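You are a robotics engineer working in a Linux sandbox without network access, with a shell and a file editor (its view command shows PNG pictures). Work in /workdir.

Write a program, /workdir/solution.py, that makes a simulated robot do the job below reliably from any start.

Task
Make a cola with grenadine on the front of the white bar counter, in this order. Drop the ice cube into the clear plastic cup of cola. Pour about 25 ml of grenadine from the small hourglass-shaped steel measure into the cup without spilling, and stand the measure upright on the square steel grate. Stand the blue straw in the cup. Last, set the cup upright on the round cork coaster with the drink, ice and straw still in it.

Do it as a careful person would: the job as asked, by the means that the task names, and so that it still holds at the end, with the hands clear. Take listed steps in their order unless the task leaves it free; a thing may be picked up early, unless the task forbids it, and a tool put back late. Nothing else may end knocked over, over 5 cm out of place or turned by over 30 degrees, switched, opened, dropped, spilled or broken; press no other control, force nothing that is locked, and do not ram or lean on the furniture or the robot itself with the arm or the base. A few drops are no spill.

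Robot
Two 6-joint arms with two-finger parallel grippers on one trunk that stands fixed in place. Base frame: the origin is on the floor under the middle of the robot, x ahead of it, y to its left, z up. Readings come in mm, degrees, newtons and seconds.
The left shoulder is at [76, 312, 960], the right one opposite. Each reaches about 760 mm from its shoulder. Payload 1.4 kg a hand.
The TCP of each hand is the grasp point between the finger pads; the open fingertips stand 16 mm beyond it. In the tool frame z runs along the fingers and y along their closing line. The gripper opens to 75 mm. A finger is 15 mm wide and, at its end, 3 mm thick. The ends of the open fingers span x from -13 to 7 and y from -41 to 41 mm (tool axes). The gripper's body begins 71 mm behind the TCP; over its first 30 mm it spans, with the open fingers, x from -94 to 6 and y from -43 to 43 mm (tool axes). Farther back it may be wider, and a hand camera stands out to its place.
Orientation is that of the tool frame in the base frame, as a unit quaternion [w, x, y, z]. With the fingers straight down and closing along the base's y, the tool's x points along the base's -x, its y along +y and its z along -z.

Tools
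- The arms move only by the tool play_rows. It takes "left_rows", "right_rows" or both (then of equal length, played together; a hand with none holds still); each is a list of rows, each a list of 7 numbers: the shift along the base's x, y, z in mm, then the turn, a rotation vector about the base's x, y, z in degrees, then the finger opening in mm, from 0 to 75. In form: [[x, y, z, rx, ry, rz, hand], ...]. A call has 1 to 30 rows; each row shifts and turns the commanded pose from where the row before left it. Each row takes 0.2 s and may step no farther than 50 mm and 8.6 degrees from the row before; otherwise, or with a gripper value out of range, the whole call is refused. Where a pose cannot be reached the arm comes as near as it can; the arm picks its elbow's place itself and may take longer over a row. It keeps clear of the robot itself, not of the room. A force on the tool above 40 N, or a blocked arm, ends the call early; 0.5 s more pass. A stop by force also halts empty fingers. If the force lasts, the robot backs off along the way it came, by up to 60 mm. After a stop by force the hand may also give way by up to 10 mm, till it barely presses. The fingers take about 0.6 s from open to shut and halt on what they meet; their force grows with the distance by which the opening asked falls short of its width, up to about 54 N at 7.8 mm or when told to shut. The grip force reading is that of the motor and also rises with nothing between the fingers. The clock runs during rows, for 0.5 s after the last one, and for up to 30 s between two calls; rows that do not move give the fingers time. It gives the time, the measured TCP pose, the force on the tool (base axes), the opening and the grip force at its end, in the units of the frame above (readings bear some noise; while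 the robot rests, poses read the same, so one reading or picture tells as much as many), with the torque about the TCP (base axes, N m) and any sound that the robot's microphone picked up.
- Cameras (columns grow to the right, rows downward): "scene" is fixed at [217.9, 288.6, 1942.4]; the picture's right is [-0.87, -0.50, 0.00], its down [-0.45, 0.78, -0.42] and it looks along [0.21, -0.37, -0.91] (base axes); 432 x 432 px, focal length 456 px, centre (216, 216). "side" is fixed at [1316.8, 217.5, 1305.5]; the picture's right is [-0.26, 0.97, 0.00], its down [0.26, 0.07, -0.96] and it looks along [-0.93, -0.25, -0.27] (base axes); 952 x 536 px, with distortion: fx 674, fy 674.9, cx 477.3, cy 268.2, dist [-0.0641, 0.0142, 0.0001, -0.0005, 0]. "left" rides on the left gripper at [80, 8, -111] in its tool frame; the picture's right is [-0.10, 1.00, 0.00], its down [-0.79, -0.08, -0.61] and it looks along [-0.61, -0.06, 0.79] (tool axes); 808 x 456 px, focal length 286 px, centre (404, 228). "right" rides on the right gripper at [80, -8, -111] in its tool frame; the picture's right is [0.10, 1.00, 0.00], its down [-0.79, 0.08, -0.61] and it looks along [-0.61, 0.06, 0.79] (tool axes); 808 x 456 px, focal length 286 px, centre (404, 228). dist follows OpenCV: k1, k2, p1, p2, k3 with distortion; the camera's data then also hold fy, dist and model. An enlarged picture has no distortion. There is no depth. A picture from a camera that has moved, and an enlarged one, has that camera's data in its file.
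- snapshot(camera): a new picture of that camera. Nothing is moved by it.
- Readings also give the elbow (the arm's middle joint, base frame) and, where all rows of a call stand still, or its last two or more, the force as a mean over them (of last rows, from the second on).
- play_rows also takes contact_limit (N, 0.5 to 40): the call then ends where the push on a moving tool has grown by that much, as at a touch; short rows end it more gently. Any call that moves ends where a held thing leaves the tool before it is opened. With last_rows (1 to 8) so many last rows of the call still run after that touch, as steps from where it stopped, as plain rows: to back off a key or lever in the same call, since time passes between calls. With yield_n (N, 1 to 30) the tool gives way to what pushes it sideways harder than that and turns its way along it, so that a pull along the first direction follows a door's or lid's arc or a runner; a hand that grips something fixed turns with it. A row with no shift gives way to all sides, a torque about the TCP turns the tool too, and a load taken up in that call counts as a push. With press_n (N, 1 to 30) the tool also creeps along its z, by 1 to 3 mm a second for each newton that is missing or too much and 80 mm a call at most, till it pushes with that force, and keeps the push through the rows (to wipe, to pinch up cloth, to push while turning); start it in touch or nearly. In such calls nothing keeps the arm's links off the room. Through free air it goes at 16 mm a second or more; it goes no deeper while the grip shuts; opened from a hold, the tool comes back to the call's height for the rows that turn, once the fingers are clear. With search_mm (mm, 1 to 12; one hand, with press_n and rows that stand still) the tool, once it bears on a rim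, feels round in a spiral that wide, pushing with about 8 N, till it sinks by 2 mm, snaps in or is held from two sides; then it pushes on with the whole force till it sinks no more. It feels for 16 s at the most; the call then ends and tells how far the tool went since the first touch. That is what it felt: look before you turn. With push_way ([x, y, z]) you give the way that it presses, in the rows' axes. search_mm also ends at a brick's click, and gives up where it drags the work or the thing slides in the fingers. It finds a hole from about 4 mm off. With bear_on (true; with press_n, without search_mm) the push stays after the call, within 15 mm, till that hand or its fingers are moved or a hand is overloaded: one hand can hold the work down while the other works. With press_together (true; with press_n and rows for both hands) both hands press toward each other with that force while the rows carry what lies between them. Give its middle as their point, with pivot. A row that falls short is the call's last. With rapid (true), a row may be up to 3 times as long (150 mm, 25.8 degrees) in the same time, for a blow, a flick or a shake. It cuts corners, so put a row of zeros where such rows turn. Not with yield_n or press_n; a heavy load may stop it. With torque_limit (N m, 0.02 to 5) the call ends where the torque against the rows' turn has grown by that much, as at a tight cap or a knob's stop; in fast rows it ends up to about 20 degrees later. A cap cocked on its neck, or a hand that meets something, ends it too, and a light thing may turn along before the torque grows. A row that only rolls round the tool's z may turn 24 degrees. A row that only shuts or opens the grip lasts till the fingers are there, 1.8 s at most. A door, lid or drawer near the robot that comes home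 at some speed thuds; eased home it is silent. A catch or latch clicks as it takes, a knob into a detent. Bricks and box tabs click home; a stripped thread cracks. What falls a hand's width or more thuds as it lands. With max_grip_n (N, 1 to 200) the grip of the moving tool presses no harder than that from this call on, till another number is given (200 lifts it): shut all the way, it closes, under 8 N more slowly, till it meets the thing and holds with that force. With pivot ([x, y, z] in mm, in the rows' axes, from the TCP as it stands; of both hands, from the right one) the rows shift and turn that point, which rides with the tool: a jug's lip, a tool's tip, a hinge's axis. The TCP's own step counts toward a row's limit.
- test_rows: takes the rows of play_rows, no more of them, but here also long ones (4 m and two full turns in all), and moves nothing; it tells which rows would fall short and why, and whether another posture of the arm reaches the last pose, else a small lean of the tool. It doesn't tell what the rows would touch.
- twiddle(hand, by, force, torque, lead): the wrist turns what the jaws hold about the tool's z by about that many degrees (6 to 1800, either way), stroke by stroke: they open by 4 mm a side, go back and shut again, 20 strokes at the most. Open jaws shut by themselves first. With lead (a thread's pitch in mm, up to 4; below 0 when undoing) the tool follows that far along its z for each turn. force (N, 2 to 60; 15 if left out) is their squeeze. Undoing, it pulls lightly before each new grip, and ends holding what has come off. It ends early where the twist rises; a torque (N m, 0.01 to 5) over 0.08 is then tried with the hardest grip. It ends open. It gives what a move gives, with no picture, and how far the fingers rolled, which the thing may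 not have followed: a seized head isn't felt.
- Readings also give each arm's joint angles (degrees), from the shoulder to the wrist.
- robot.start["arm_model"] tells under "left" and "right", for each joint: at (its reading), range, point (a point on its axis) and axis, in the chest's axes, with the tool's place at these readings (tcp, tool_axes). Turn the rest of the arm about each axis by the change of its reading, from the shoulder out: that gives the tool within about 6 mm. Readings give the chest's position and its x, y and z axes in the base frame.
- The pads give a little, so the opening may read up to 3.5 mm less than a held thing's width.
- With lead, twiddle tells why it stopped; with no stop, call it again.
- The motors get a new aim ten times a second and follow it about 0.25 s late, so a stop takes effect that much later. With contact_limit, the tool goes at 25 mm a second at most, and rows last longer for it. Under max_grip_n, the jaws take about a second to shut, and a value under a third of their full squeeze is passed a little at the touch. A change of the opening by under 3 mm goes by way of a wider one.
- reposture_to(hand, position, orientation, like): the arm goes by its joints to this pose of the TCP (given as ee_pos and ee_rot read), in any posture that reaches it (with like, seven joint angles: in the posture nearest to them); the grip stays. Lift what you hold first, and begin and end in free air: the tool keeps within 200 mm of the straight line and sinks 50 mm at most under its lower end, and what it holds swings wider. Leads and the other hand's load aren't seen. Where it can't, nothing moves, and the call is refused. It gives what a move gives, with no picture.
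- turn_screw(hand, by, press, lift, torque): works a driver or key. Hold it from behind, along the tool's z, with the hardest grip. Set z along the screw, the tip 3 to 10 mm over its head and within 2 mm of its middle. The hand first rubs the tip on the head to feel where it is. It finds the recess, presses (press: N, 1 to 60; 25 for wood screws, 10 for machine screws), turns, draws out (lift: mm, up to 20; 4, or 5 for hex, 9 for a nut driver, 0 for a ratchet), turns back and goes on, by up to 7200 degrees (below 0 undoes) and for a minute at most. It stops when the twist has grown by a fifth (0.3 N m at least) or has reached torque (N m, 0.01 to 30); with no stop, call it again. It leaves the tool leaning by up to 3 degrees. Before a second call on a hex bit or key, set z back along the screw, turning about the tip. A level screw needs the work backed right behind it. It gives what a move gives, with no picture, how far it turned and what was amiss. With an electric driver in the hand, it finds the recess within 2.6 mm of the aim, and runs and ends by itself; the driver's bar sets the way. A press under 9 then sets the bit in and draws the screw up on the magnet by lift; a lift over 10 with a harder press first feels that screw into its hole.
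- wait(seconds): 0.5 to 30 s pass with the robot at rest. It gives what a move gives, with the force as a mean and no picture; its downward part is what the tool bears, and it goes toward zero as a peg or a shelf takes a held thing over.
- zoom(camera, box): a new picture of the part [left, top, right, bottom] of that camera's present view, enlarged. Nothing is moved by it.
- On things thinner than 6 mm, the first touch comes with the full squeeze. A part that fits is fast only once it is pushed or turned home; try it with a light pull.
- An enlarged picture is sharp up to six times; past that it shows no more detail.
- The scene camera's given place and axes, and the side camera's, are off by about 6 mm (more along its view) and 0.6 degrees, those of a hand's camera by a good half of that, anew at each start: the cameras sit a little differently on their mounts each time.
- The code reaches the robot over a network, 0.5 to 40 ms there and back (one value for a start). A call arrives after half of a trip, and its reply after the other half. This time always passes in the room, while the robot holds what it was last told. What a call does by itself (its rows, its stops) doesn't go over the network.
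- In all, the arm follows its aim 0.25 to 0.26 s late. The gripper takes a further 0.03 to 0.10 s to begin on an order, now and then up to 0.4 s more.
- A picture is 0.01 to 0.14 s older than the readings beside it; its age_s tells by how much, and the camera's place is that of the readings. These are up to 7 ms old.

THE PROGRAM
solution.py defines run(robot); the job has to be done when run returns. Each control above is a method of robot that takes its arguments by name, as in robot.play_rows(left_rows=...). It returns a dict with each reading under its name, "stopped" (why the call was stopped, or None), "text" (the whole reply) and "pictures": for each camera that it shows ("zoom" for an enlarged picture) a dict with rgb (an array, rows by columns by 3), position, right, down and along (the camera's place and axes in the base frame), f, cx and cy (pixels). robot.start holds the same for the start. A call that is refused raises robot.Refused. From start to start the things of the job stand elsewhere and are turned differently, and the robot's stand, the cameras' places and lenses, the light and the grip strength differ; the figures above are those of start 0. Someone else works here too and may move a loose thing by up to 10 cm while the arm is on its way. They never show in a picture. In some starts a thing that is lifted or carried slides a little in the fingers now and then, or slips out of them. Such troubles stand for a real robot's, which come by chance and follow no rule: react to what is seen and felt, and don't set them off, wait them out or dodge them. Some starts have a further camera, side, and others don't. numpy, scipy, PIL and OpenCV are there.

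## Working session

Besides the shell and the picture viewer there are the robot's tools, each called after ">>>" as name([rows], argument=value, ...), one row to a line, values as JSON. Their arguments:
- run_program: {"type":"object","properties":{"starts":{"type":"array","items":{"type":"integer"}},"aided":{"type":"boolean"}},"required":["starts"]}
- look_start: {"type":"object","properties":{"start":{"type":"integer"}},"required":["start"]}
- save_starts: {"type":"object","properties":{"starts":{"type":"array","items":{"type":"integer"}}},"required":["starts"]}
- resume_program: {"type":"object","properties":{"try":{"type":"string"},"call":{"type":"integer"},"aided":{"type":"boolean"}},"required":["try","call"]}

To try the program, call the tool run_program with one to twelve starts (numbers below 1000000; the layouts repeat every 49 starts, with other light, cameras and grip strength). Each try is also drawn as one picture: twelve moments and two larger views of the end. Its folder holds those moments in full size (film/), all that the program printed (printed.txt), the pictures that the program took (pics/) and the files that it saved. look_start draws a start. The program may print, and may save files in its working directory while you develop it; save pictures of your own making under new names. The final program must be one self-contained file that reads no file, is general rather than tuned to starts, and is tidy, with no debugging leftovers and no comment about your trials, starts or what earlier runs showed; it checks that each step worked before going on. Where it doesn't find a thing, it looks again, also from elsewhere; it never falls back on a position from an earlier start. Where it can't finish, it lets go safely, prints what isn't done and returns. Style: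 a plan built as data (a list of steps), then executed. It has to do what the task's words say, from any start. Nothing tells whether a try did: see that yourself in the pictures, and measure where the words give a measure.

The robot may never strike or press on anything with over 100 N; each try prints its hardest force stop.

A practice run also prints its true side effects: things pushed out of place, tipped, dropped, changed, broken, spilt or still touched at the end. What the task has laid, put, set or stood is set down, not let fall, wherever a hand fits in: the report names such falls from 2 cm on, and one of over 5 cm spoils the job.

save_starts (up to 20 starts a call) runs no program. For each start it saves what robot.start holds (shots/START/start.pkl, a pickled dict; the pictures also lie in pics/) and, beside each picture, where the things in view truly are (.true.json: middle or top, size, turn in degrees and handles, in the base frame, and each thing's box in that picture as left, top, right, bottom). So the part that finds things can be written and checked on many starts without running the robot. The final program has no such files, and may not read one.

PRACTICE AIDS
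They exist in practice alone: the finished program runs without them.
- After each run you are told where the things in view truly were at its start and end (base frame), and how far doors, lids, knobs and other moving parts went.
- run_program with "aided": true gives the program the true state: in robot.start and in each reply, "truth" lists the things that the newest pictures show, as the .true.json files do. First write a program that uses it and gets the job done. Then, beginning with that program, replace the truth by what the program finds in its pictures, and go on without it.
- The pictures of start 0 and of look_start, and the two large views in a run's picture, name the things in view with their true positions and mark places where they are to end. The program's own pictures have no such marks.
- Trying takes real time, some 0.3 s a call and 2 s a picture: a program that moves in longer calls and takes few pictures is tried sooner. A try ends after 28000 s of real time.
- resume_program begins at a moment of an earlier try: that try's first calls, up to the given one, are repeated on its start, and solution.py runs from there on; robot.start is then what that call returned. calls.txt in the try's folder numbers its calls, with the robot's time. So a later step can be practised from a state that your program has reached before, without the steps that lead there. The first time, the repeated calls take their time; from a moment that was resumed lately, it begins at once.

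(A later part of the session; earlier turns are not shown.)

```bash
cd /workdir/runs; echo === 445; sed -n '/pick measure/,/STOPPED/p' 027_start445/log.txt | cut -c1-200; echo === 467; sed -n '/TEST DROP ice/,/== pour/p' 027_start467/log.txt | grep -v "find \|fit scene" | cut -c1-200
```

```text
=== 445
[149] pick measure right pitch 23 [ 7.3  0.  64.3]
[155] sight 0.37 chi 5.3 [ 0.4 -0.5  0.6]
[155] fit scene 0.83 [0.1 0.3 0.  0.  0.  0. ] measure est-true [0.8 1.3 0. ] tilt 0/0 pic [55]
[155] fit hand 0.42 [0.4 1.  0.  0.  0.  0. ] measure est-true [1.2 2.3 0. ] tilt 0/0 pic [56]
[158] sight 0.41 chi 1.6 [0.1 0.8 0.1]
[158] fit scene 0.81 [-0.1 -0.9  0.   0.   0.   0. ] measure est-true [0.4 1.5 0. ] tilt 0/0 pic [57]
[158] fit hand 0.41 [-0.8  0.6  0.   0.   0.   0. ] measure est-true [-0.3  2.2  0. ] tilt 0/0 pic [58]
[161] settle [ 1.1 -0.5  0.2] -> [ 1.1 -0.5  0.2] 0
[162] grip 0 right 39.3 tcp [ 657.6 -278.8  964.4] shifted [-0.   0.8 -0. ] q [  2.  30.  94. -17.  92.   2.]
[164] sight 0.36 chi 1.8 [ 0.   0.  -0.6]
[164] held hand 0.44 [ 1.6 -0.8 -0.8 -0.6 -1.   0. ] measure est-true [ 1.7  2.4 -0.7] tilt 1/2 pic [60]
[164] picked call 136 measure est-true [ 1.7  2.4 -0.7] tilt 1/2
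[168]   MOVED coaster [-8.  2.  0.] tilt 0 hands [834, 202] call 137
[168]   STOPPED stopped in row 13 (right hand): the held thing left the tool; the commanded pose is now the measured one
=== 467
[112] TEST DROP ice cube [ 534.3   17.6 1000.3]
[116] SETBACK the ice cube has slipped from the fingers
[124] mosaic
[124] level 15.0 pic 22
[124] ice (array([-8., 12.]), np.float32(-369.0629)) [-58.  91. -28.]
[124] mosaic
[124] pick ice cube right pitch 46 [-5.6  0.  19.4]
[138] sight 0.60 chi 1.7 [-0.4 -0.6  0.1]
[138] fit hand 0.42 [-0.9  0.6 -0.   0.   0.   5. ] ice cube est-true [-2.8  1.8 -1. ] tilt 0/90 pic [37]
[142] sight 0.61 chi 3.6 [-1.  -0.6  0.2]
[142] fit hand 0.47 [ 3.2  1.6 -0.   0.   0.   1.1] ice cube est-true [ 1.2  2.9 -1. ] tilt 0/90 pic [39]
[146] settle [ 0.  -1.8 -1.8] -> [0.9 0.5 1.2] 1
[149] grip 0 right 23.3 tcp [538.8  24.5 921.6] shifted [0.3 0.6 1. ] q [36. 40. 72. 22. 96.  5.]
[152]   STOPPED stopped in row 8 (right hand): the held thing left the tool; the commanded pose is now the measured one
[153] SETBACK the right arm was stopped (stopped in row 8 (right hand): the held thing left the tool; the commanded pose is now the measured one)
[161] mosaic
[161] level 15.25 pic 46
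[161] ice (array([-8., 12.]), np.float32(-369.22406)) [-56.  90. -28.]
[161] mosaic
[161] pick ice cube right pitch 40 [-6.1  0.  18.6]
[175] sight 0.59 chi 2.1 [ 0.1 -0.2 -0.2]
[175] fit hand 0.44 [3.7 2.5 0.  0.  0.  0.3] ice cube est-true [ 1.4  2.9 -1. ] tilt 0/90 pic [64]
[178] sight 0.55 chi 3.2 [-0.7 -0.2  0. ]
[178] fit hand 0.60 [16.6  7.9  0.   0.   0.  -1.7] ice cube est-true [14.3  8.1 -1. ] tilt 0/90 pic [66]
[182] settle [-0.1 -0.6 -0.6] -> [-0.1 -0.6 -0.6] 0
[185] grip 0 right 23.8 tcp [538.9  20.8 918.1] shifted [1.  0.7 0.1] q [35. 36. 82.  9. 94.  3.]
[188] picked call 161 ice cube est-true [-1.9  1.  -1.6] tilt 0/90
[190] sight 0.63 chi 3.0 [-1.6  1.   0.2]
[190] fit hand 0.50 [-0.2 -0.5  0.   0.   0.   0. ] cup est-true [-3.6 -1.9 -0.5] tilt 0/0 pic [70]
[190] CHECKPOINT bring_ice_cup call 164
[190] brought ice cube est-true [-2.  -0.3 -2.3] tilt 5/90 cost 8.4
[190] settle [-0.5  1.5  0.7] -> [-0.5  1.5  0.7] 0
[195] grip 38 right 37.6 tcp [593.7 -68.7 989.1] shifted [0. 0. 0.] q [24. 40. 57. 36. 90. -1.]
[202] level 18.5 pic 72
[202] ice (array([-8., -4.]), np.float32(601.4927)) [ -8.  -4. -24.]
[202] == drop the ice cube into the cup True real 305
[202] CHECKPOINT 4 call 170
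[202] pick measure right pitch 23 [ 7.3  0.  64.3]
[209] sight 0.43 chi 5.3 [ 0.5 -0.2  0.5]
[209] fit hand 0.30 [-6.4 -0.9  0.   0.   0.   0. ] measure est-true [-9.7 -1.4  0. ] tilt 0/0 pic [80]
[211] sight 0.46 chi 3.1 [0.3 0.3 0.3]
[211] fit hand 0.36 [-4.8 -1.1  0.   0.   0.   0. ] measure est-true [-8.8 -1.5  0. ] tilt 0/0 pic [82]
[214] settle [ 1.  -0.4  0.5] -> [ 1.  -0.4  0.5] 0
[216] grip 0 right 40.5 tcp [ 675.5 -194.6  965.7] shifted [ 0.1 -0.1  1. ] q [ 10.  36.  84. -10.  90.  -1.]
[219] sight 0.44 chi 2.3 [ 1.1 -0.6 -0.1]
[219] held hand 0.29 [ -0.6   1.  -18.6   1.3  -6.   -0. ] measure est-true [-10.6  -2.3   2.1] tilt 4/3 pic [84]
[219] picked call 187 measure est-true [-5.4 -2.3 20.8] tilt 2/3
[225] sight 0.55 chi 2.3 [-0.1 -0.  -0.2]
[225] held hand 0.25 [-10.6  41.1   4.1  34.    4.   -0.5] measure est-true [-10.6  14.5  18.1] tilt 34/3 pic [86]
[225] fit hand 0.34 [1.8 3.9 0.  0.  0.  0. ] cup est-true [-1.8  2.4 -0.5] tilt 0/0 pic [88]
[225] CHECKPOINT bring_measure_cup call 190
[225] brought measure est-true [-2.7 -2.  21.7] tilt 1/3 cost 11.8
[226] settle [-3.1  0.2 -1.4] -> [-0.5 -0.3  0.7] 1
[230]   MOVED cup [  5. -20.   1.] tilt 2 hands [781, 123] call 192
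[235]   MOVED cup [ 1. -3. -1.] tilt 0 hands [800, 117] call 193
[235] pour measure est-true [-6.7 17.  11.3] tilt 68/65 40.3
[256] SETBACK the cup is not where it was
[256] mosaic
[256] level 30.5 pic 94
[256] == pour the grenadine into the cup True real 527
```

```bash
cd /workdir/dev; ls; cat build.sh; wc -l p*.py; cat p7_task.py
```

```text
a.png
align.py
b.png
build.sh
dbg.py
e1.py
e2.py
e3.py
ed.py
fit.py
harness.py
held.pkl
icec.pkl
kin.py
layouts.npy
level.py
levels.pkl
lib.py
m_scene.png
m_side.png
mont.py
mos.pkl
mos2.pkl
o1.txt
o2.txt
old_photometric.py
p1_geometry.py
p2_vision.py
p3_calib.py
p4_arm.py
p5_bar.py
p6_ways.py
p7_task.py
st.py
summ.py
t1.py
t10.py
t11.py
t12.py
t13.py
t14.py
t15.py
t16.py
t17.py
t18.py
t19.py
t2.py
t20.py
t21.py
t22.py
t23.py
t24.py
t25.py
t26.py
t27.py
t28.py
t29.py
t3.py
t30.py
t31.py
t32.py
t33.py
t34.py
t35.py
t36.py
t37.py
t38.py
t39.py
t4.py
t40.py
t41.py
t42.py
t43.py
t44.py
t45.py
t46.py
t47.py
t5.py
t6.py
t7.py
t8.py
t9.py
tile.py
tips.pkl
v1
v2
v3
v4
v5
variant.txt
vis.py
x1.py
x16.py
x2.py
x3.py
x4.py
x5.py
x6.py
#!/bin/bash
cd /workdir/dev; cat p[0-9]_*.py > ../solution.py
if [ "$1" != final ]; then cat dbg.py ${2:-/dev/null} >> ../solution.py; fi
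python -c "import ast;ast.parse(open('/workdir/solution.py').read())"; wc -l ../solution.py
  182 p1_geometry.py
  339 p2_vision.py
  152 p3_calib.py
  252 p4_arm.py
  193 p5_bar.py
  232 p6_ways.py
  313 p7_task.py
 1663 total


# ---------------------------------------------------------------- handling

class Bartender(Planner):
    """Picks things up and puts them where they belong."""

    def __init__(self, robot):
        super().__init__(robot)
        self.levels = {}        # of the drink, before a thing went into it
        self.poured_at = 0      # the tilt of the last pour

    def holder(self, shape):
        return next((arm for arm in self.arms if arm.held is shape), None)

    def search(self, shape):
        """Find a thing that has got lost."""
        self.loose.append(shape)
        try:
            self.survey()
        except Setback:
            self.loose.remove(shape)
            raise

    def needed(self, way, purpose):
        if way is None:
            raise Setback(f"no hand can {purpose} from here")
        return way

    def look(self, arm):
        """A picture from a hand, which also corrects its calibration and its hold."""
        view = arm.look()
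        self.sight(arm, view)
        if arm.grasp and arm.grasp.slack:
            start = arm.tool @ arm.first_hold
            pivot = start @ shift(place(np.linalg.inv(arm.first_hold)) + 10 * UP)
            pose, score = fit([view], arm.held, start, arm.grasp.slack, pivot=pivot, caution=0.015)
            if score > self.LEAST_HAND_SCORE[arm.held]:
                arm.hold = np.linalg.inv(arm.tool) @ pose
        return view

    def sight_up(self, arm, shape):
        """Make sure of a thing's place as a hand comes up to it. The hand may have to make way for that."""
        view = self.look(arm)
        if not any([self.refit(shape), self.refit(shape, view)]):
            self.step_aside(arm, shape)
            self.watch(shape)

    def pick(self, grasp, arm, tool):
        shape, purpose = grasp.shape, f"pick up the {grasp.shape.name}"
        arm.opening = grasp.opening
        for stop in (0, 2):
            arm.travel(self.needed(self.way_to_pick(arm, grasp, tool), purpose).joints[stop], self.things)
            self.sight_up(arm, shape)
        way = self.needed(self.way_to_pick(arm, grasp, tool), purpose)
        if length(way.joints[2] - arm.joints) > 4:
            arm.travel(way.joints[2], self.things)
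        if shape is STRAW:
            arm.follow(way.joints[3:-1], GENTLE)
            arm.lower(way.joints[-1], press=7.5)
        else:
            arm.follow(way.joints[3:], GENTLE)
            arm.settle(way.joints[-1])
        if shape is ICE:
            self.tried.append(place(self.things[ICE]))
        arm.grip(0, grasp.force)
        if not grasp.holds(arm.width):
            arm.grip(grasp.opening)
            raise Setback(f"the fingers missed the {shape.name}")
        missed = np.linalg.inv(arm.tool) @ arm.chain.tool(way.joints[-1])
        missed[Y, 3] = 0
        arm.grasp = grasp
        arm.hold = arm.first_hold = missed @ np.linalg.inv(tool)
        self.lift_out(shape)
        arm.follow(raised(arm.joints, np.array([15, 30])), GENTLE)
        if grasp.slack:
            self.look(arm)

    def lift_out(self, shape):
        del self.things[shape]
        if shape in self.loose:
            self.loose.remove(shape)
        if shape is CUP:
            self.things.pop(STRAW, None)

    def release(self, arm, opening):
        self.things[arm.held] = arm.tool @ arm.hold
        arm.grasp, arm.droop = None, np.zeros(6)
        arm.grip(opening)
        arm.withdraw(self.things)

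    def set_down(self, arm, way):
        grasp = arm.grasp
        arm.travel(way.joints[0], self.things)
        arm.lower(way.joints[-1])
        foot = place(arm.tool @ arm.hold)
        self.release(arm, grasp.opening)
        self.things[grasp.shape] = shift((*foot[:2], place(arm.chain.tool(way.joints[-1]) @ arm.hold)[Z]))
        self.park()

    def put_on_counter(self, arm):
        shape = arm.held
        self.set_down(arm, self.needed(self.way_to_counter(arm, arm.hold, arm.grasp), f"put the {shape.name} down"))
        self.loose.append(shape)

    def fetch(self, grasp, way, later=None):
        """Get a thing into a hand that can go a way with it, changing hands by way of the counter if need be."""
        def to_counter(arm, hold):
            return self.way_to_counter(arm, hold, grasp)

        for _ in range(3):
            if not self.holder(grasp.shape):
                if grasp.shape not in self.things:
                    self.search(grasp.shape)
                for shape in self.loose:
                    self.watch(shape)
                choice = self.choose(grasp, way, later) or self.choose(grasp, to_counter)
                self.pick(grasp, *self.needed(choice, f"pick up the {grasp.shape.name}"))
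            arm = self.holder(grasp.shape)
            if way(arm, arm.hold):
                return arm
            self.put_on_counter(arm)
        raise Setback(f"no hand gets the {grasp.shape.name} to its place")

    def bring(self, grasp, target, way, later=None):
        """Fetch a thing and hold it where a way begins, with the target freshly seen. Gives the arm and the way."""
        arm, purpose = self.fetch(grasp, way, later), f"reach the {target.name}"
        arm.travel(way(arm, arm.hold).joints[0], self.things)
        self.sight_up(arm, target)
        final = self.needed(way(arm, arm.hold), purpose)
        if length(final.joints[0] - arm.joints) > 1:
            arm.travel(final.joints[0], self.things)
        return arm, final

    def drink(self):
        """Look into the cup."""
        self.park()
        view = self.close_up(apply(self.things[CUP], cone((CUP_LIP, 0), (75, 135))))
        self.watch(CUP, view)
        return Drink(view, self.things[CUP])

    def draw_ice(self, arm, opening):
        """Slide the cube nearer."""
        arm.opening = opening
        arm.travel(self.way_to_draw_ice(arm, opening).joints[0], self.things)
        self.sight_up(arm, ICE)
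        way = self.needed(self.way_to_draw_ice(arm, opening), "reach the ice cube")
        arm.travel(way.joints[0], self.things)
        arm.settle(way.joints[0])
        start = place(arm.tool)
        self.tried.append(place(self.things[ICE]))
        arm.follow(raised(way.joints[1:], -DRAW_PRESS), GENTLE)
        self.things[ICE] = shift((place(arm.tool) - start) * (1, 1, 0)) @ self.things[ICE]
        arm.droop = np.zeros(6)
        arm.follow(raised(arm.joints, np.array([15, 30])), GENTLE)
        self.survey()

    def drop_ice(self):
        if ICE not in self.levels:
            self.levels[ICE] = self.drink().level()
        for _ in range(4):
            choice = ICE in self.things and self.choose_draw()
            if not choice:
                break
            self.draw_ice(*choice)
        arm, way = self.bring(ICE_GRASP, CUP, self.way_to_drop_ice)
        arm.settle(way.joints[0])
        arm.follow(way.joints[1:], GENTLE)
        arm.grasp = None
        arm.grip(38)
        arm.follow(way.joints[::-1], STEADY)

    def ice_is_in(self):
        if ICE in self.things or self.holder(ICE):
            return False
        drink = self.drink()
        self.levels[MEASURE] = drink.level()
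        return drink.ice()[1] > 60 or self.levels[MEASURE] > self.levels[ICE] + 2.5

    def pour(self):
        arm, way = self.bring(MEASURE_GRASP, CUP, self.way_to_pour, self.way_to_grate)
        arm.settle(way.joints[0])
        arm.follow(way.joints[1:], (7, 2.4))
        self.robot.wait(seconds=3)
        self.poured_at = self.tilt
        arm.follow(way.joints[::-1], STEADY)
        self.robot.wait(seconds=1)

    def dose_is_in(self):
        """Measure the dose by the drink's level. If it is short, the next pour goes steeper."""
        if not self.poured_at:
            return False
        dose = (self.drink().level() - self.levels[MEASURE]) * Drink.ML_PER_MM
        print(f"The drink has risen by about {dose:.0f} ml.")
        self.tilt = min(self.poured_at + (DOSE - dose) / ML_PER_DEGREE, POUR[-1, 0])
        return dose > DOSE - 5 or self.poured_at == POUR[-1, 0] and dose > DOSE / 2

    def stand_measure(self):
        self.set_down(*self.bring(MEASURE_GRASP, GRATE, self.way_to_grate))

    def stands_on(self, shape, base, reach):
        """Whether a thing is seen upright within so many mm of the middle of a base."""
        if shape not in self.things or shape in self.loose:
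            return False
        if not self.refit(shape, farthest=40):
            del self.things[shape]
            return False
        if base in self.loose:
            self.loose.remove(base)
        offset = place(np.linalg.inv(self.things[base]) @ self.things[shape])[:2]
        return (np.abs(offset).max() if base.symmetry else length(offset)) < reach

    def measure_is_on_grate(self):
        return self.stands_on(MEASURE, GRATE, 52)

    def insert_straw(self):
        if not self.holder(STRAW):
            self.ice_spot = self.drink().ice()[0]
        arm, way = self.bring(STRAW_GRASP, CUP, self.way_to_insert)
        arm.settle(way.joints[0])
        arm.follow(way.joints[1:-1], GENTLE)
        arm.lower(way.joints[-1])
        self.release(arm, 24)

    def find_straw(self):
        """Note how the straw leans in the cup."""
        pose = self.drink().straw()
        self.things.pop(STRAW, None)
        if pose is not None:
            self.things[STRAW] = pose

    def straw_is_in(self):
        if STRAW in self.loose or self.holder(STRAW):
            return False
        self.find_straw()
        return STRAW in self.things

    def serve(self):
        if not self.holder(CUP):
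            if CUP not in self.things:
                self.search(CUP)
            self.find_straw()
        self.set_down(*self.bring(CUP_GRASP, COASTER, self.way_to_coaster))

    def cup_is_on_coaster(self):
        return self.stands_on(CUP, COASTER, 18)

    def recover(self):
        """After a setback: get the hands clear and look at everything anew."""
        for arm in self.arms:
            if arm.grasp and not arm.grasp.holds(arm.width):
                arm.grasp = None
            if not arm.grasp and np.abs(arm.joints[1:] - PARK[1:]).max() > 8:
                arm.withdraw(self.things)
        self.survey()

    def let_go(self):
        for arm in self.arms:
            with suppress(Setback):
                if arm.grasp:
                    self.put_on_counter(arm)
        with suppress(Setback):
            self.park()


# -------------------------------------------------------------------- plan

@dataclass(frozen=True)
class Step:
    words: str
    action: Callable
    done: Callable


PLAN = [
    Step("raise the arms", Bartender.unfold, Bartender.arms_are_raised),
    Step("find the things", Bartender.survey, Bartender.things_are_found),
    Step("calibrate the arms", Bartender.calibrate_arms, Bartender.arms_are_calibrated),
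    Step("drop the ice cube into the cup", Bartender.drop_ice, Bartender.ice_is_in),
    Step("pour the grenadine into the cup", Bartender.pour, Bartender.dose_is_in),
    Step("stand the measure on the grate", Bartender.stand_measure, Bartender.measure_is_on_grate),
    Step("stand the straw in the cup", Bartender.insert_straw, Bartender.straw_is_in),
    Step("set the cup on the coaster", Bartender.serve, Bartender.cup_is_on_coaster),
    Step("have the straw in the served cup", Bartender.insert_straw, Bartender.straw_is_in),
]
ATTEMPTS = 4


def carry_out(bar, step):
    """Tells whether the step has worked."""
    for attempt in range(ATTEMPTS):
        try:
            if attempt:
                bar.recover()
            if step.done(bar):
                return True
            step.action(bar)
            if step.done(bar):
                return True
            raise Setback("it hasn't worked")
        except (Setback, bar.robot.Refused) as setback:
            print(f"Trying to {step.words}: {setback}.")
    return False


def run(robot):
    bar = Bartender(robot)
    for index, step in enumerate(PLAN):
        if not carry_out(bar, step):
            bar.let_go()
            print("Not done: " + "; ".join(rest.words for rest in PLAN[index:]) + ".")
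            return
    print("The drink stands on the coaster.")
```

```bash
cd /workdir/dev; cat p2_vision.py
```

```text
# ------------------------------------------------------------------ shapes

def ring(radius, height, count=36):
    angle = np.linspace(0, 2 * np.pi, count + 1)
    return np.c_[radius * np.cos(angle), radius * np.sin(angle), np.full(count + 1, height)]


def cone(*sections):
    return np.vstack([ring(radius, height) for radius, height in sections])


def block(size, rounding=0.0):
    """Points whose hull is a box with rounded edges that stands on the origin."""
    ways = np.array([way for way in itertools.product((-1, 0, 1), repeat=3) if any(way)], float)
    corners = np.array(list(itertools.product((-1, 1), repeat=3))) * (np.divide(size, 2) - rounding)
    ball = rounding * ways / length(ways)[:, None]
    return (corners[:, None] + ball).reshape(-1, 3) + UP * size[Z] / 2


def along_line(line, count):
    """Evenly spread points on a polyline, and its direction there."""
    steps = np.diff(line, axis=0) + 1e-9
    way = np.r_[0, np.cumsum(length(steps))]
    stations = (np.arange(count) + 0.5) / count * way[-1]
    index = np.searchsorted(way, stations) - 1
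    directions = steps[index] / length(steps[index])[:, None]
    return line[index] + directions * (stations - way[index])[:, None], directions


@dataclass(frozen=True, eq=False)
class Shape:
    """A thing, in a frame at the middle of its foot."""
    name: str
    solids: tuple           # convex point clouds
    lines: tuple = ()       # edges that show besides their silhouettes
    profile: tuple = ()     # of a round thing: its wall as a line of (radius, height)
    symmetry: float = 0     # of an angular thing: the turn after which it looks the same
    mouth: tuple = ()       # edges that show from above only

    @cached_property
    def cloud(self):
        return np.vstack(self.solids)

    @cached_property
    def height(self):
        return self.cloud[:, Z].max()

    @cached_property
    def probes(self):
        """Points on its surface, for finding what it would bump into."""
        if self.profile:
            wall = np.array(self.profile, float)
            return np.vstack([ring(radius, height, 10) for radius, height in np.r_[wall, along_line(wall, 8)[0]]])
        half = self.cloud.max(0)
        return np.array(list(itertools.product(np.linspace(-half[X], half[X], int(half[X] / 6)),
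                                               (-half[Y], half[Y]), (0, half[Z]))))

    def distance(self, points):
        """How far points in its frame are from it."""
        if not self.profile:
            middle = UP * self.height / 2
            beyond = np.abs(points - middle) - (self.cloud.max(0) - middle)
            return length(np.maximum(beyond, 0)) + np.minimum(beyond.max(-1), 0)
        radius, height, squares = np.hypot(points[..., X], points[..., Y]), points[..., Z], []
        for (r0, z0), (r1, z1) in zip(self.profile, self.profile[1:]):
            dr, dz = r1 - r0, z1 - z0
            share = np.clip(((radius - r0) * dr + (height - z0) * dz) / (dr * dr + dz * dz), 0, 1)
            squares.append((radius - r0 - share * dr) ** 2 + (height - z0 - share * dz) ** 2)
        return np.sqrt(np.min(squares, 0))

    def outline(self, view, pose):
        """Points and directions of the edges that a view shows."""
        eye = place(np.linalg.inv(pose) @ view.pose)
        lines = self.lines + (self.mouth if eye[Z] > 120 else ())
        count = 160 // len(lines + self.solids)
        pieces, nearer = [along_line(line, count) for line in lines], []
        for solid in sorted(self.solids, key=lambda one: length(one.mean(0) - eye)):
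            corners = np.nan_to_num(view.project(apply(pose, solid))).astype(np.float32)
            hull = cv2.convexHull(corners, returnPoints=False).ravel()
            points, directions = along_line(solid[np.r_[hull, hull[0]]], count)
            shown = [all(cv2.pointPolygonTest(other, pixel, False) < 0 for other in nearer)
                     for pixel in np.nan_to_num(view.project(apply(pose, points))).tolist()]
            pieces.append((points[shown], directions[shown]))
            nearer.append(corners[hull])
        return [np.vstack(part) for part in zip(*pieces)]


CUP_HEIGHT, CUP_LIP, CUP_WALL, CUP_FOOT = 82.0, 41.5, 38.4, 29.0
MEASURE_HEIGHT, MEASURE_RIM, MEASURE_WAIST, MEASURE_FOOT = 88.0, 21.7, (8.5, 35.0), 19.0
ICE_SIZE, STRAW_LENGTH, STRAW_WIDTH = 25.0, 150.0, 7.0

ICE = Shape("ice cube", (block((26, 26, 24), 4),), symmetry=90)
CUP = Shape("cup", (cone((CUP_FOOT, 1), (CUP_WALL, 79), (CUP_LIP, 81)),), (ring(CUP_LIP - 1, 81),),
            ((0, 0), (CUP_FOOT, 0), (CUP_WALL, CUP_HEIGHT - 1), (CUP_LIP, CUP_HEIGHT - 1)))
MEASURE = Shape("measure", (cone((MEASURE_FOOT, 0), MEASURE_WAIST), cone(MEASURE_WAIST, (MEASURE_RIM, MEASURE_HEIGHT))),
                profile=((MEASURE_FOOT, 0), MEASURE_WAIST, (MEASURE_RIM, MEASURE_HEIGHT), (0, MEASURE_HEIGHT)),
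                mouth=(ring(MEASURE_RIM - 0.5, MEASURE_HEIGHT),))
GRATE = Shape("grate", (block((136, 136, 4)) + 10 * UP,), symmetry=90)
STRAW = Shape("straw", (block((STRAW_LENGTH, STRAW_WIDTH, STRAW_WIDTH), 3.3),), symmetry=180)
COASTER = Shape("coaster", (cone((50, 0), (50, 6)),), profile=((50, 0), (50, 6), (0, 6)))


# ------------------------------------------------------------------ vision

def blur(image, sigma):
    return cv2.GaussianBlur(image, (0, 0), sigma)


def sample(image, pixels, mode=cv2.INTER_LINEAR):
    pixels = np.nan_to_num(pixels, nan=-9).astype(np.float32)
    return cv2.remap(image, pixels[..., 0], pixels[..., 1], mode)


def edge_field(logs, free):
    """Edge directions as doubled angles, of length 1 on clear edges and 0 on plain ground."""
    smooth = blur(logs, 0.9)
    dx, dy = (cv2.Sobel(smooth, cv2.CV_32F, *order, scale=1 / 8) for order in ((1, 0), (0, 1)))
    power = (dx * dx + dy * dy).sum(2)
    scale = free / (power + 5 * np.median(power) + 1e-4)
    return np.dstack([(dy * dy - dx * dx).sum(2) * scale, -2 * (dx * dy).sum(2) * scale])


class View:
    """A picture with its camera. free marks the pixels that the robot doesn't cover."""

    def __init__(self, picture, pose):
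        self.rgb, self.focal, self.pose = picture["rgb"], picture["f"], pose
        self.centre = np.array([picture["cx"], picture["cy"]]) - 0.5
        self.free = np.ones(self.rgb.shape[:2], np.uint8)
        self._fields = {}

    def pixels(self, local):
        depth = np.where(local[..., 2:] > 5, local[..., 2:], np.nan)
        return self.centre + self.focal * local[..., :2] / depth

    def project(self, points, pose=None):
        return self.pixels(apply(np.linalg.inv(self.pose if pose is None else pose), points))

    def onto(self, pixels, height, pose=None):
        """Where the rays of these pixels meet a level plane."""
        pose = self.pose if pose is None else pose
        flat = (pixels - self.centre) / self.focal
        rays = np.concatenate([flat, np.ones_like(flat[..., :1])], -1) @ pose[:3, :3].T
        return place(pose) + rays * ((height - pose[Z, 3]) / rays[..., Z])[..., None]

    def cover(self, cloud, mask):
        """Blank the hull of these points in a mask."""
        pixels = self.project(cloud)
        pixels = np.clip(pixels[np.isfinite(pixels).all(1)], -9000, 9000)
        if len(pixels) > 2:
            cv2.fillConvexPoly(mask, cv2.convexHull(pixels.astype(np.int32)), 0)

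    @cached_property
    def logs(self):
        return np.log(self.rgb.astype(np.float32) + 8)

    def field(self, sigma):
        """The edge field, smoothed over so many pixels."""
        if sigma not in self._fields:
            field = blur(self.field(0), sigma) if sigma else edge_field(self.logs, self.free)
            self._fields[sigma] = field / (0.15 + 0.85 * length(field)[..., None]) if sigma > 2 else field
        return self._fields[sigma]

    def agreement(self, outline, poses, sigma):
        """How well an outline at each of these poses lies on the picture's edges, up to 1."""
        points, directions = outline
        local = np.linalg.inv(self.pose) @ poses
        pixels = self.pixels(apply(local, points))
        dx, dy = np.nan_to_num(self.pixels(apply(local, points + directions)) - pixels).transpose(2, 0, 1)
        field = sample(self.field(sigma), pixels)
        match = (field[..., 0] * (dx * dx - dy * dy) + field[..., 1] * 2 * dx * dy) / (dx * dx + dy * dy + 1e-3)
        shown = sample(self.free, pixels, cv2.INTER_NEAREST).sum(1)
        return match.sum(1) / np.maximum(shown, 0.5 * len(points))


def camera_pose(picture):
    """The pose that a picture states for its camera."""
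    pose = shift(picture["position"])
    axes = np.array([picture["right"], picture["down"], picture["along"]]).T
    pose[:3, :3] = Rotation.from_matrix(axes).as_matrix()
    return pose


def fit(views, shape, start, spread, pivot=None, caution=0.0):
    """Move a shape, about the pivot's axes, till it matches the views. Gives its pose and score."""
    axes, spread, best = start if pivot is None else pivot, np.asarray(spread), np.zeros((1, 6))

    def poses(offsets):
        return axes @ motion(offsets) @ np.linalg.inv(axes) @ start

    def match(offsets):
        return np.mean([view.agreement(outline, poses(offsets), sigma)
                        for view, outline, sigma in zip(views, outlines, sigmas)], 0)

    def score(offsets):
        return match(best + offsets) - caution * np.log1p(length(2 * (best + offsets) / (spread + 1e-3)) ** 2)

    for coarse, reach, tries in ((True, spread, 900), (False, np.minimum(spread, 2), 250)):
        outlines = [shape.outline(view, poses(best)[0]) for view in views]
        widths = [view.focal / length(place(start) - place(view.pose)) for view in views]
        sigmas = [max(1, round(1.5 * width)) if coarse else 1 for width in widths]
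        best = best + climb(score, np.diag(reach) ** 2, tries, 5)[0]
    return poses(best)[0], match(best)[0]


class TopView:
    """The front of the counter as seen from straight above, made from a view of the scene camera."""
    CORNER, SIZE, STEP = np.array([300.0, -740.0]), (400, 990), 1.5

    def __init__(self, view):
        self.view = view
        cells = np.indices(self.SIZE).transpose(1, 2, 0)
        self.points = np.dstack([self.CORNER + self.STEP * cells, np.full(self.SIZE, COUNTER)])
        self.pixels = view.project(self.points)
        shown = sample(view.free, self.pixels, cv2.INTER_NEAREST)
        logs = sample(blur(view.logs, 0.6), np.clip(self.pixels, 0, np.array(view.free.shape[::-1]) - 1))
        contrast = logs - cv2.medianBlur(np.uint8(logs * 45), 151) / np.float32(45)
        self.dark, self.warm = -contrast.mean(2), contrast[..., 0] - contrast[..., 2]
        self.edges = edge_field(logs, shown)

    def disc(self, cue, inner, outer):
        """Mean of a cue within a radius, less its mean in a band around that."""
        reach = int(outer / self.STEP) + 1
        radius = length(np.indices((2 * reach + 1,) * 2).T - reach) * self.STEP
        core, band = radius <= inner, (radius > inner + 4) & (radius <= outer)
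        return cv2.filter2D(cue.astype(np.float32), -1, core / core.sum() - band / band.sum())

    def square(self, side, slack, turns):
        """How well the four edges of a square, at its best turn, fit around each spot."""
        reach = int(0.75 * side / self.STEP) + 3
        down, right = (np.indices((2 * reach + 1,) * 2) - reach) * self.STEP
        best = np.zeros(self.SIZE, np.float32)
        for start in np.linspace(0, np.pi / 2, turns, endpoint=False):
            fits = []
            for angle in start + np.arange(4) * np.pi / 2:
                along = right * np.cos(angle) + down * np.sin(angle)
                out = down * np.cos(angle) - right * np.sin(angle)
                kernel = np.exp(-((out - side / 2) / slack) ** 2) * (np.abs(along) < 0.4 * side)
                aligned = self.edges @ np.float32([np.cos(2 * angle), np.sin(2 * angle)])
                fits.append(cv2.filter2D(aligned, -1, kernel / kernel.sum()))
            best = np.maximum(best, np.mean(fits, 0) + np.min(fits, 0))
        return best

    def likeness(self, shape):
        """A map of how much each spot resembles a shape, and the height at which that shows."""
        black = np.clip(self.dark - 0.5, 0, 0.6) / 0.6
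        if shape is CUP:
            return self.disc(black, 26, 40), 15
        if shape is MEASURE:
            return self.disc(black, 19, 30), 85
        if shape is COASTER:
            return self.disc(np.clip(self.warm, 0, 0.3) / 0.3, 47, 62), 6
        if shape is STRAW:
            blue = self.disc(np.clip(-self.warm, 0, 0.5) / 0.5, 3, 12)
            return np.tanh(30 * blur(np.clip(blue - 0.15, 0, 1), 27)) / 2, 4
        if shape is GRATE:
            grey = np.clip(blur(self.dark, 2), 0, 0.15) / 0.15
            return self.disc(grey, 68, 110) + self.disc(length(self.edges), 68, 110), 10
        return self.square(29, 2.5, 6), 12

    def guesses(self, shape, others):
        """The likeliest places of a shape on the counter, each with its likeness."""
        likeness, height = self.likeness(shape)
        vacant = self.view.free.copy()
        for other, pose in others.items():
            self.view.cover(apply(pose, other.cloud), vacant)
        peaks = np.argwhere((likeness == cv2.dilate(likeness, np.ones((17, 17))))
                            & (sample(vacant, self.pixels, cv2.INTER_NEAREST) > 0))
        for row, column in peaks[np.argsort(-likeness[tuple(peaks.T)])[:8 if shape is ICE else 3]]:
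            spot = self.view.onto(self.pixels[row, column], COUNTER + height)
            yield shift((*spot[:2], COUNTER)), likeness[row, column]

    def match(self, shape, pose):
        """The best pose of a shape near a guess, and how well its outline fits there."""
        if shape.symmetry:
            turned = pose @ about(Z, np.arange(0, shape.symmetry, 3))
            scores = [self.view.agreement(shape.outline(self.view, one), one[None], 4) for one in turned]
            pose = turned[np.argmax(scores)]
        spread = {ICE: (5, 5, 0, 0, 0, 15), GRATE: (12, 12, 0, 0, 0, 4), STRAW: (30, 3, 0, 0, 0, 2)}
        return fit([self.view], shape, pose, spread.get(shape, (5, 5, 0, 0, 0, 0)))


class Drink:
    """What a close-up from above shows in the cup."""
    ML_PER_MM = 2.35        # of the level, with the ice in
    LIP = Shape("cup's lip", (), (ring(CUP_LIP, CUP_HEIGHT - 1, 72),))

    def __init__(self, view, cup):
        self.view, self.cup = view, fit([view], self.LIP, shift(place(cup)), (0.7, 0.7, 0, 0, 0, 0))[0]
        self.grey = blur(view.logs.mean(2), 1.2)

    def seen(self, image, points):
        return sample(image, self.view.project(apply(self.cup, points)))

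    def level(self):
        """The height at which the far wall turns from dark to light."""
        heights = np.arange(0, 50, 0.25)
        wall = vectors(CUP_FOOT - 2 + (CUP_WALL - CUP_FOOT) * heights / CUP_HEIGHT, 0, heights)
        away = bearing(place(self.cup) - place(self.view.pose))
        profile = np.median(np.exp(self.seen(self.grey, apply(about(Z, away + np.arange(-70, 71, 4)), wall))), 0)
        return heights[np.argmax(profile > (profile[:8].mean() + profile[-20:].mean()) / 2)]

    def ice(self):
        """Where the cube lies, from the cup's middle, and how many square mm of it show through the mouth."""
        spots = vectors(*grid(*[range(-26, 27)] * 2), 20)
        spots = spots[length(spots[:, :2]) < 26]
        mouth = self.view.onto(self.view.project(apply(self.cup, spots)), self.cup[Z, 3] + CUP_HEIGHT)
        spots = spots[length((mouth - place(self.cup))[:, :2]) < CUP_WALL - 3]
        grey = self.seen(self.grey, spots[None])[0]
        light = np.clip((grey - np.percentile(grey, 10) - 0.6) / 0.3, -1, 1)
        middles = vectors(*grid(*[range(-14, 15, 2)] * 2), 20)
        middles = middles[length(middles[:, :2]) < 15]
        areas = (length(middles[:, None] - spots) < 14) @ light
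        return middles[np.argmax(areas), :2], areas.max()

    def straw(self):
        """The pose of a straw that stands on the cup's floor and leans on its rim, or None."""
        blue = self.view.logs[..., 2] - self.view.logs[..., 0]
        blue = blur(np.clip(blue - np.median(blue), 0, 0.5) / 0.5, 2)
        stations = np.linspace(40, 175, 46)
        weights = np.where(stations < STRAW_LENGTH, 1, -1) / (stations < STRAW_LENGTH).sum()

        def poses(values):
            foot = vectors(values[:, 0], values[:, 1], 4)
            axis = apply(about(Z, values[:, 2]), np.array([[CUP_WALL - 4, 0, CUP_HEIGHT]]))[:, 0] - foot
            return shift(foot) @ about(Z, bearing(axis)) @ about(Y, -np.degrees(np.arcsin(axis[:, Z] / length(axis))))

        def score(values):
            outside = np.maximum(0, length(values[:, :2]) - CUP_FOOT + 3)
            return self.seen(blue, apply(poses(values), vectors(stations, 0, 0))) @ weights - 0.1 * outside

        guesses = np.column_stack(grid(range(-24, 25, 4), range(-24, 25, 4), range(0, 360, 5)))
        guess = guesses[np.argmax(score(guesses))]
        best = guess + climb(lambda offsets: score(guess + offsets), np.diag([9.0, 9, 16]), 300, 4)[0][None]
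        self.straw_score = score(best)[0]
        if score(best)[0] < 0.5:
            return None
        return self.cup @ poses(best)[0] @ shift((STRAW_LENGTH / 2, 0, -STRAW_WIDTH / 2))
```

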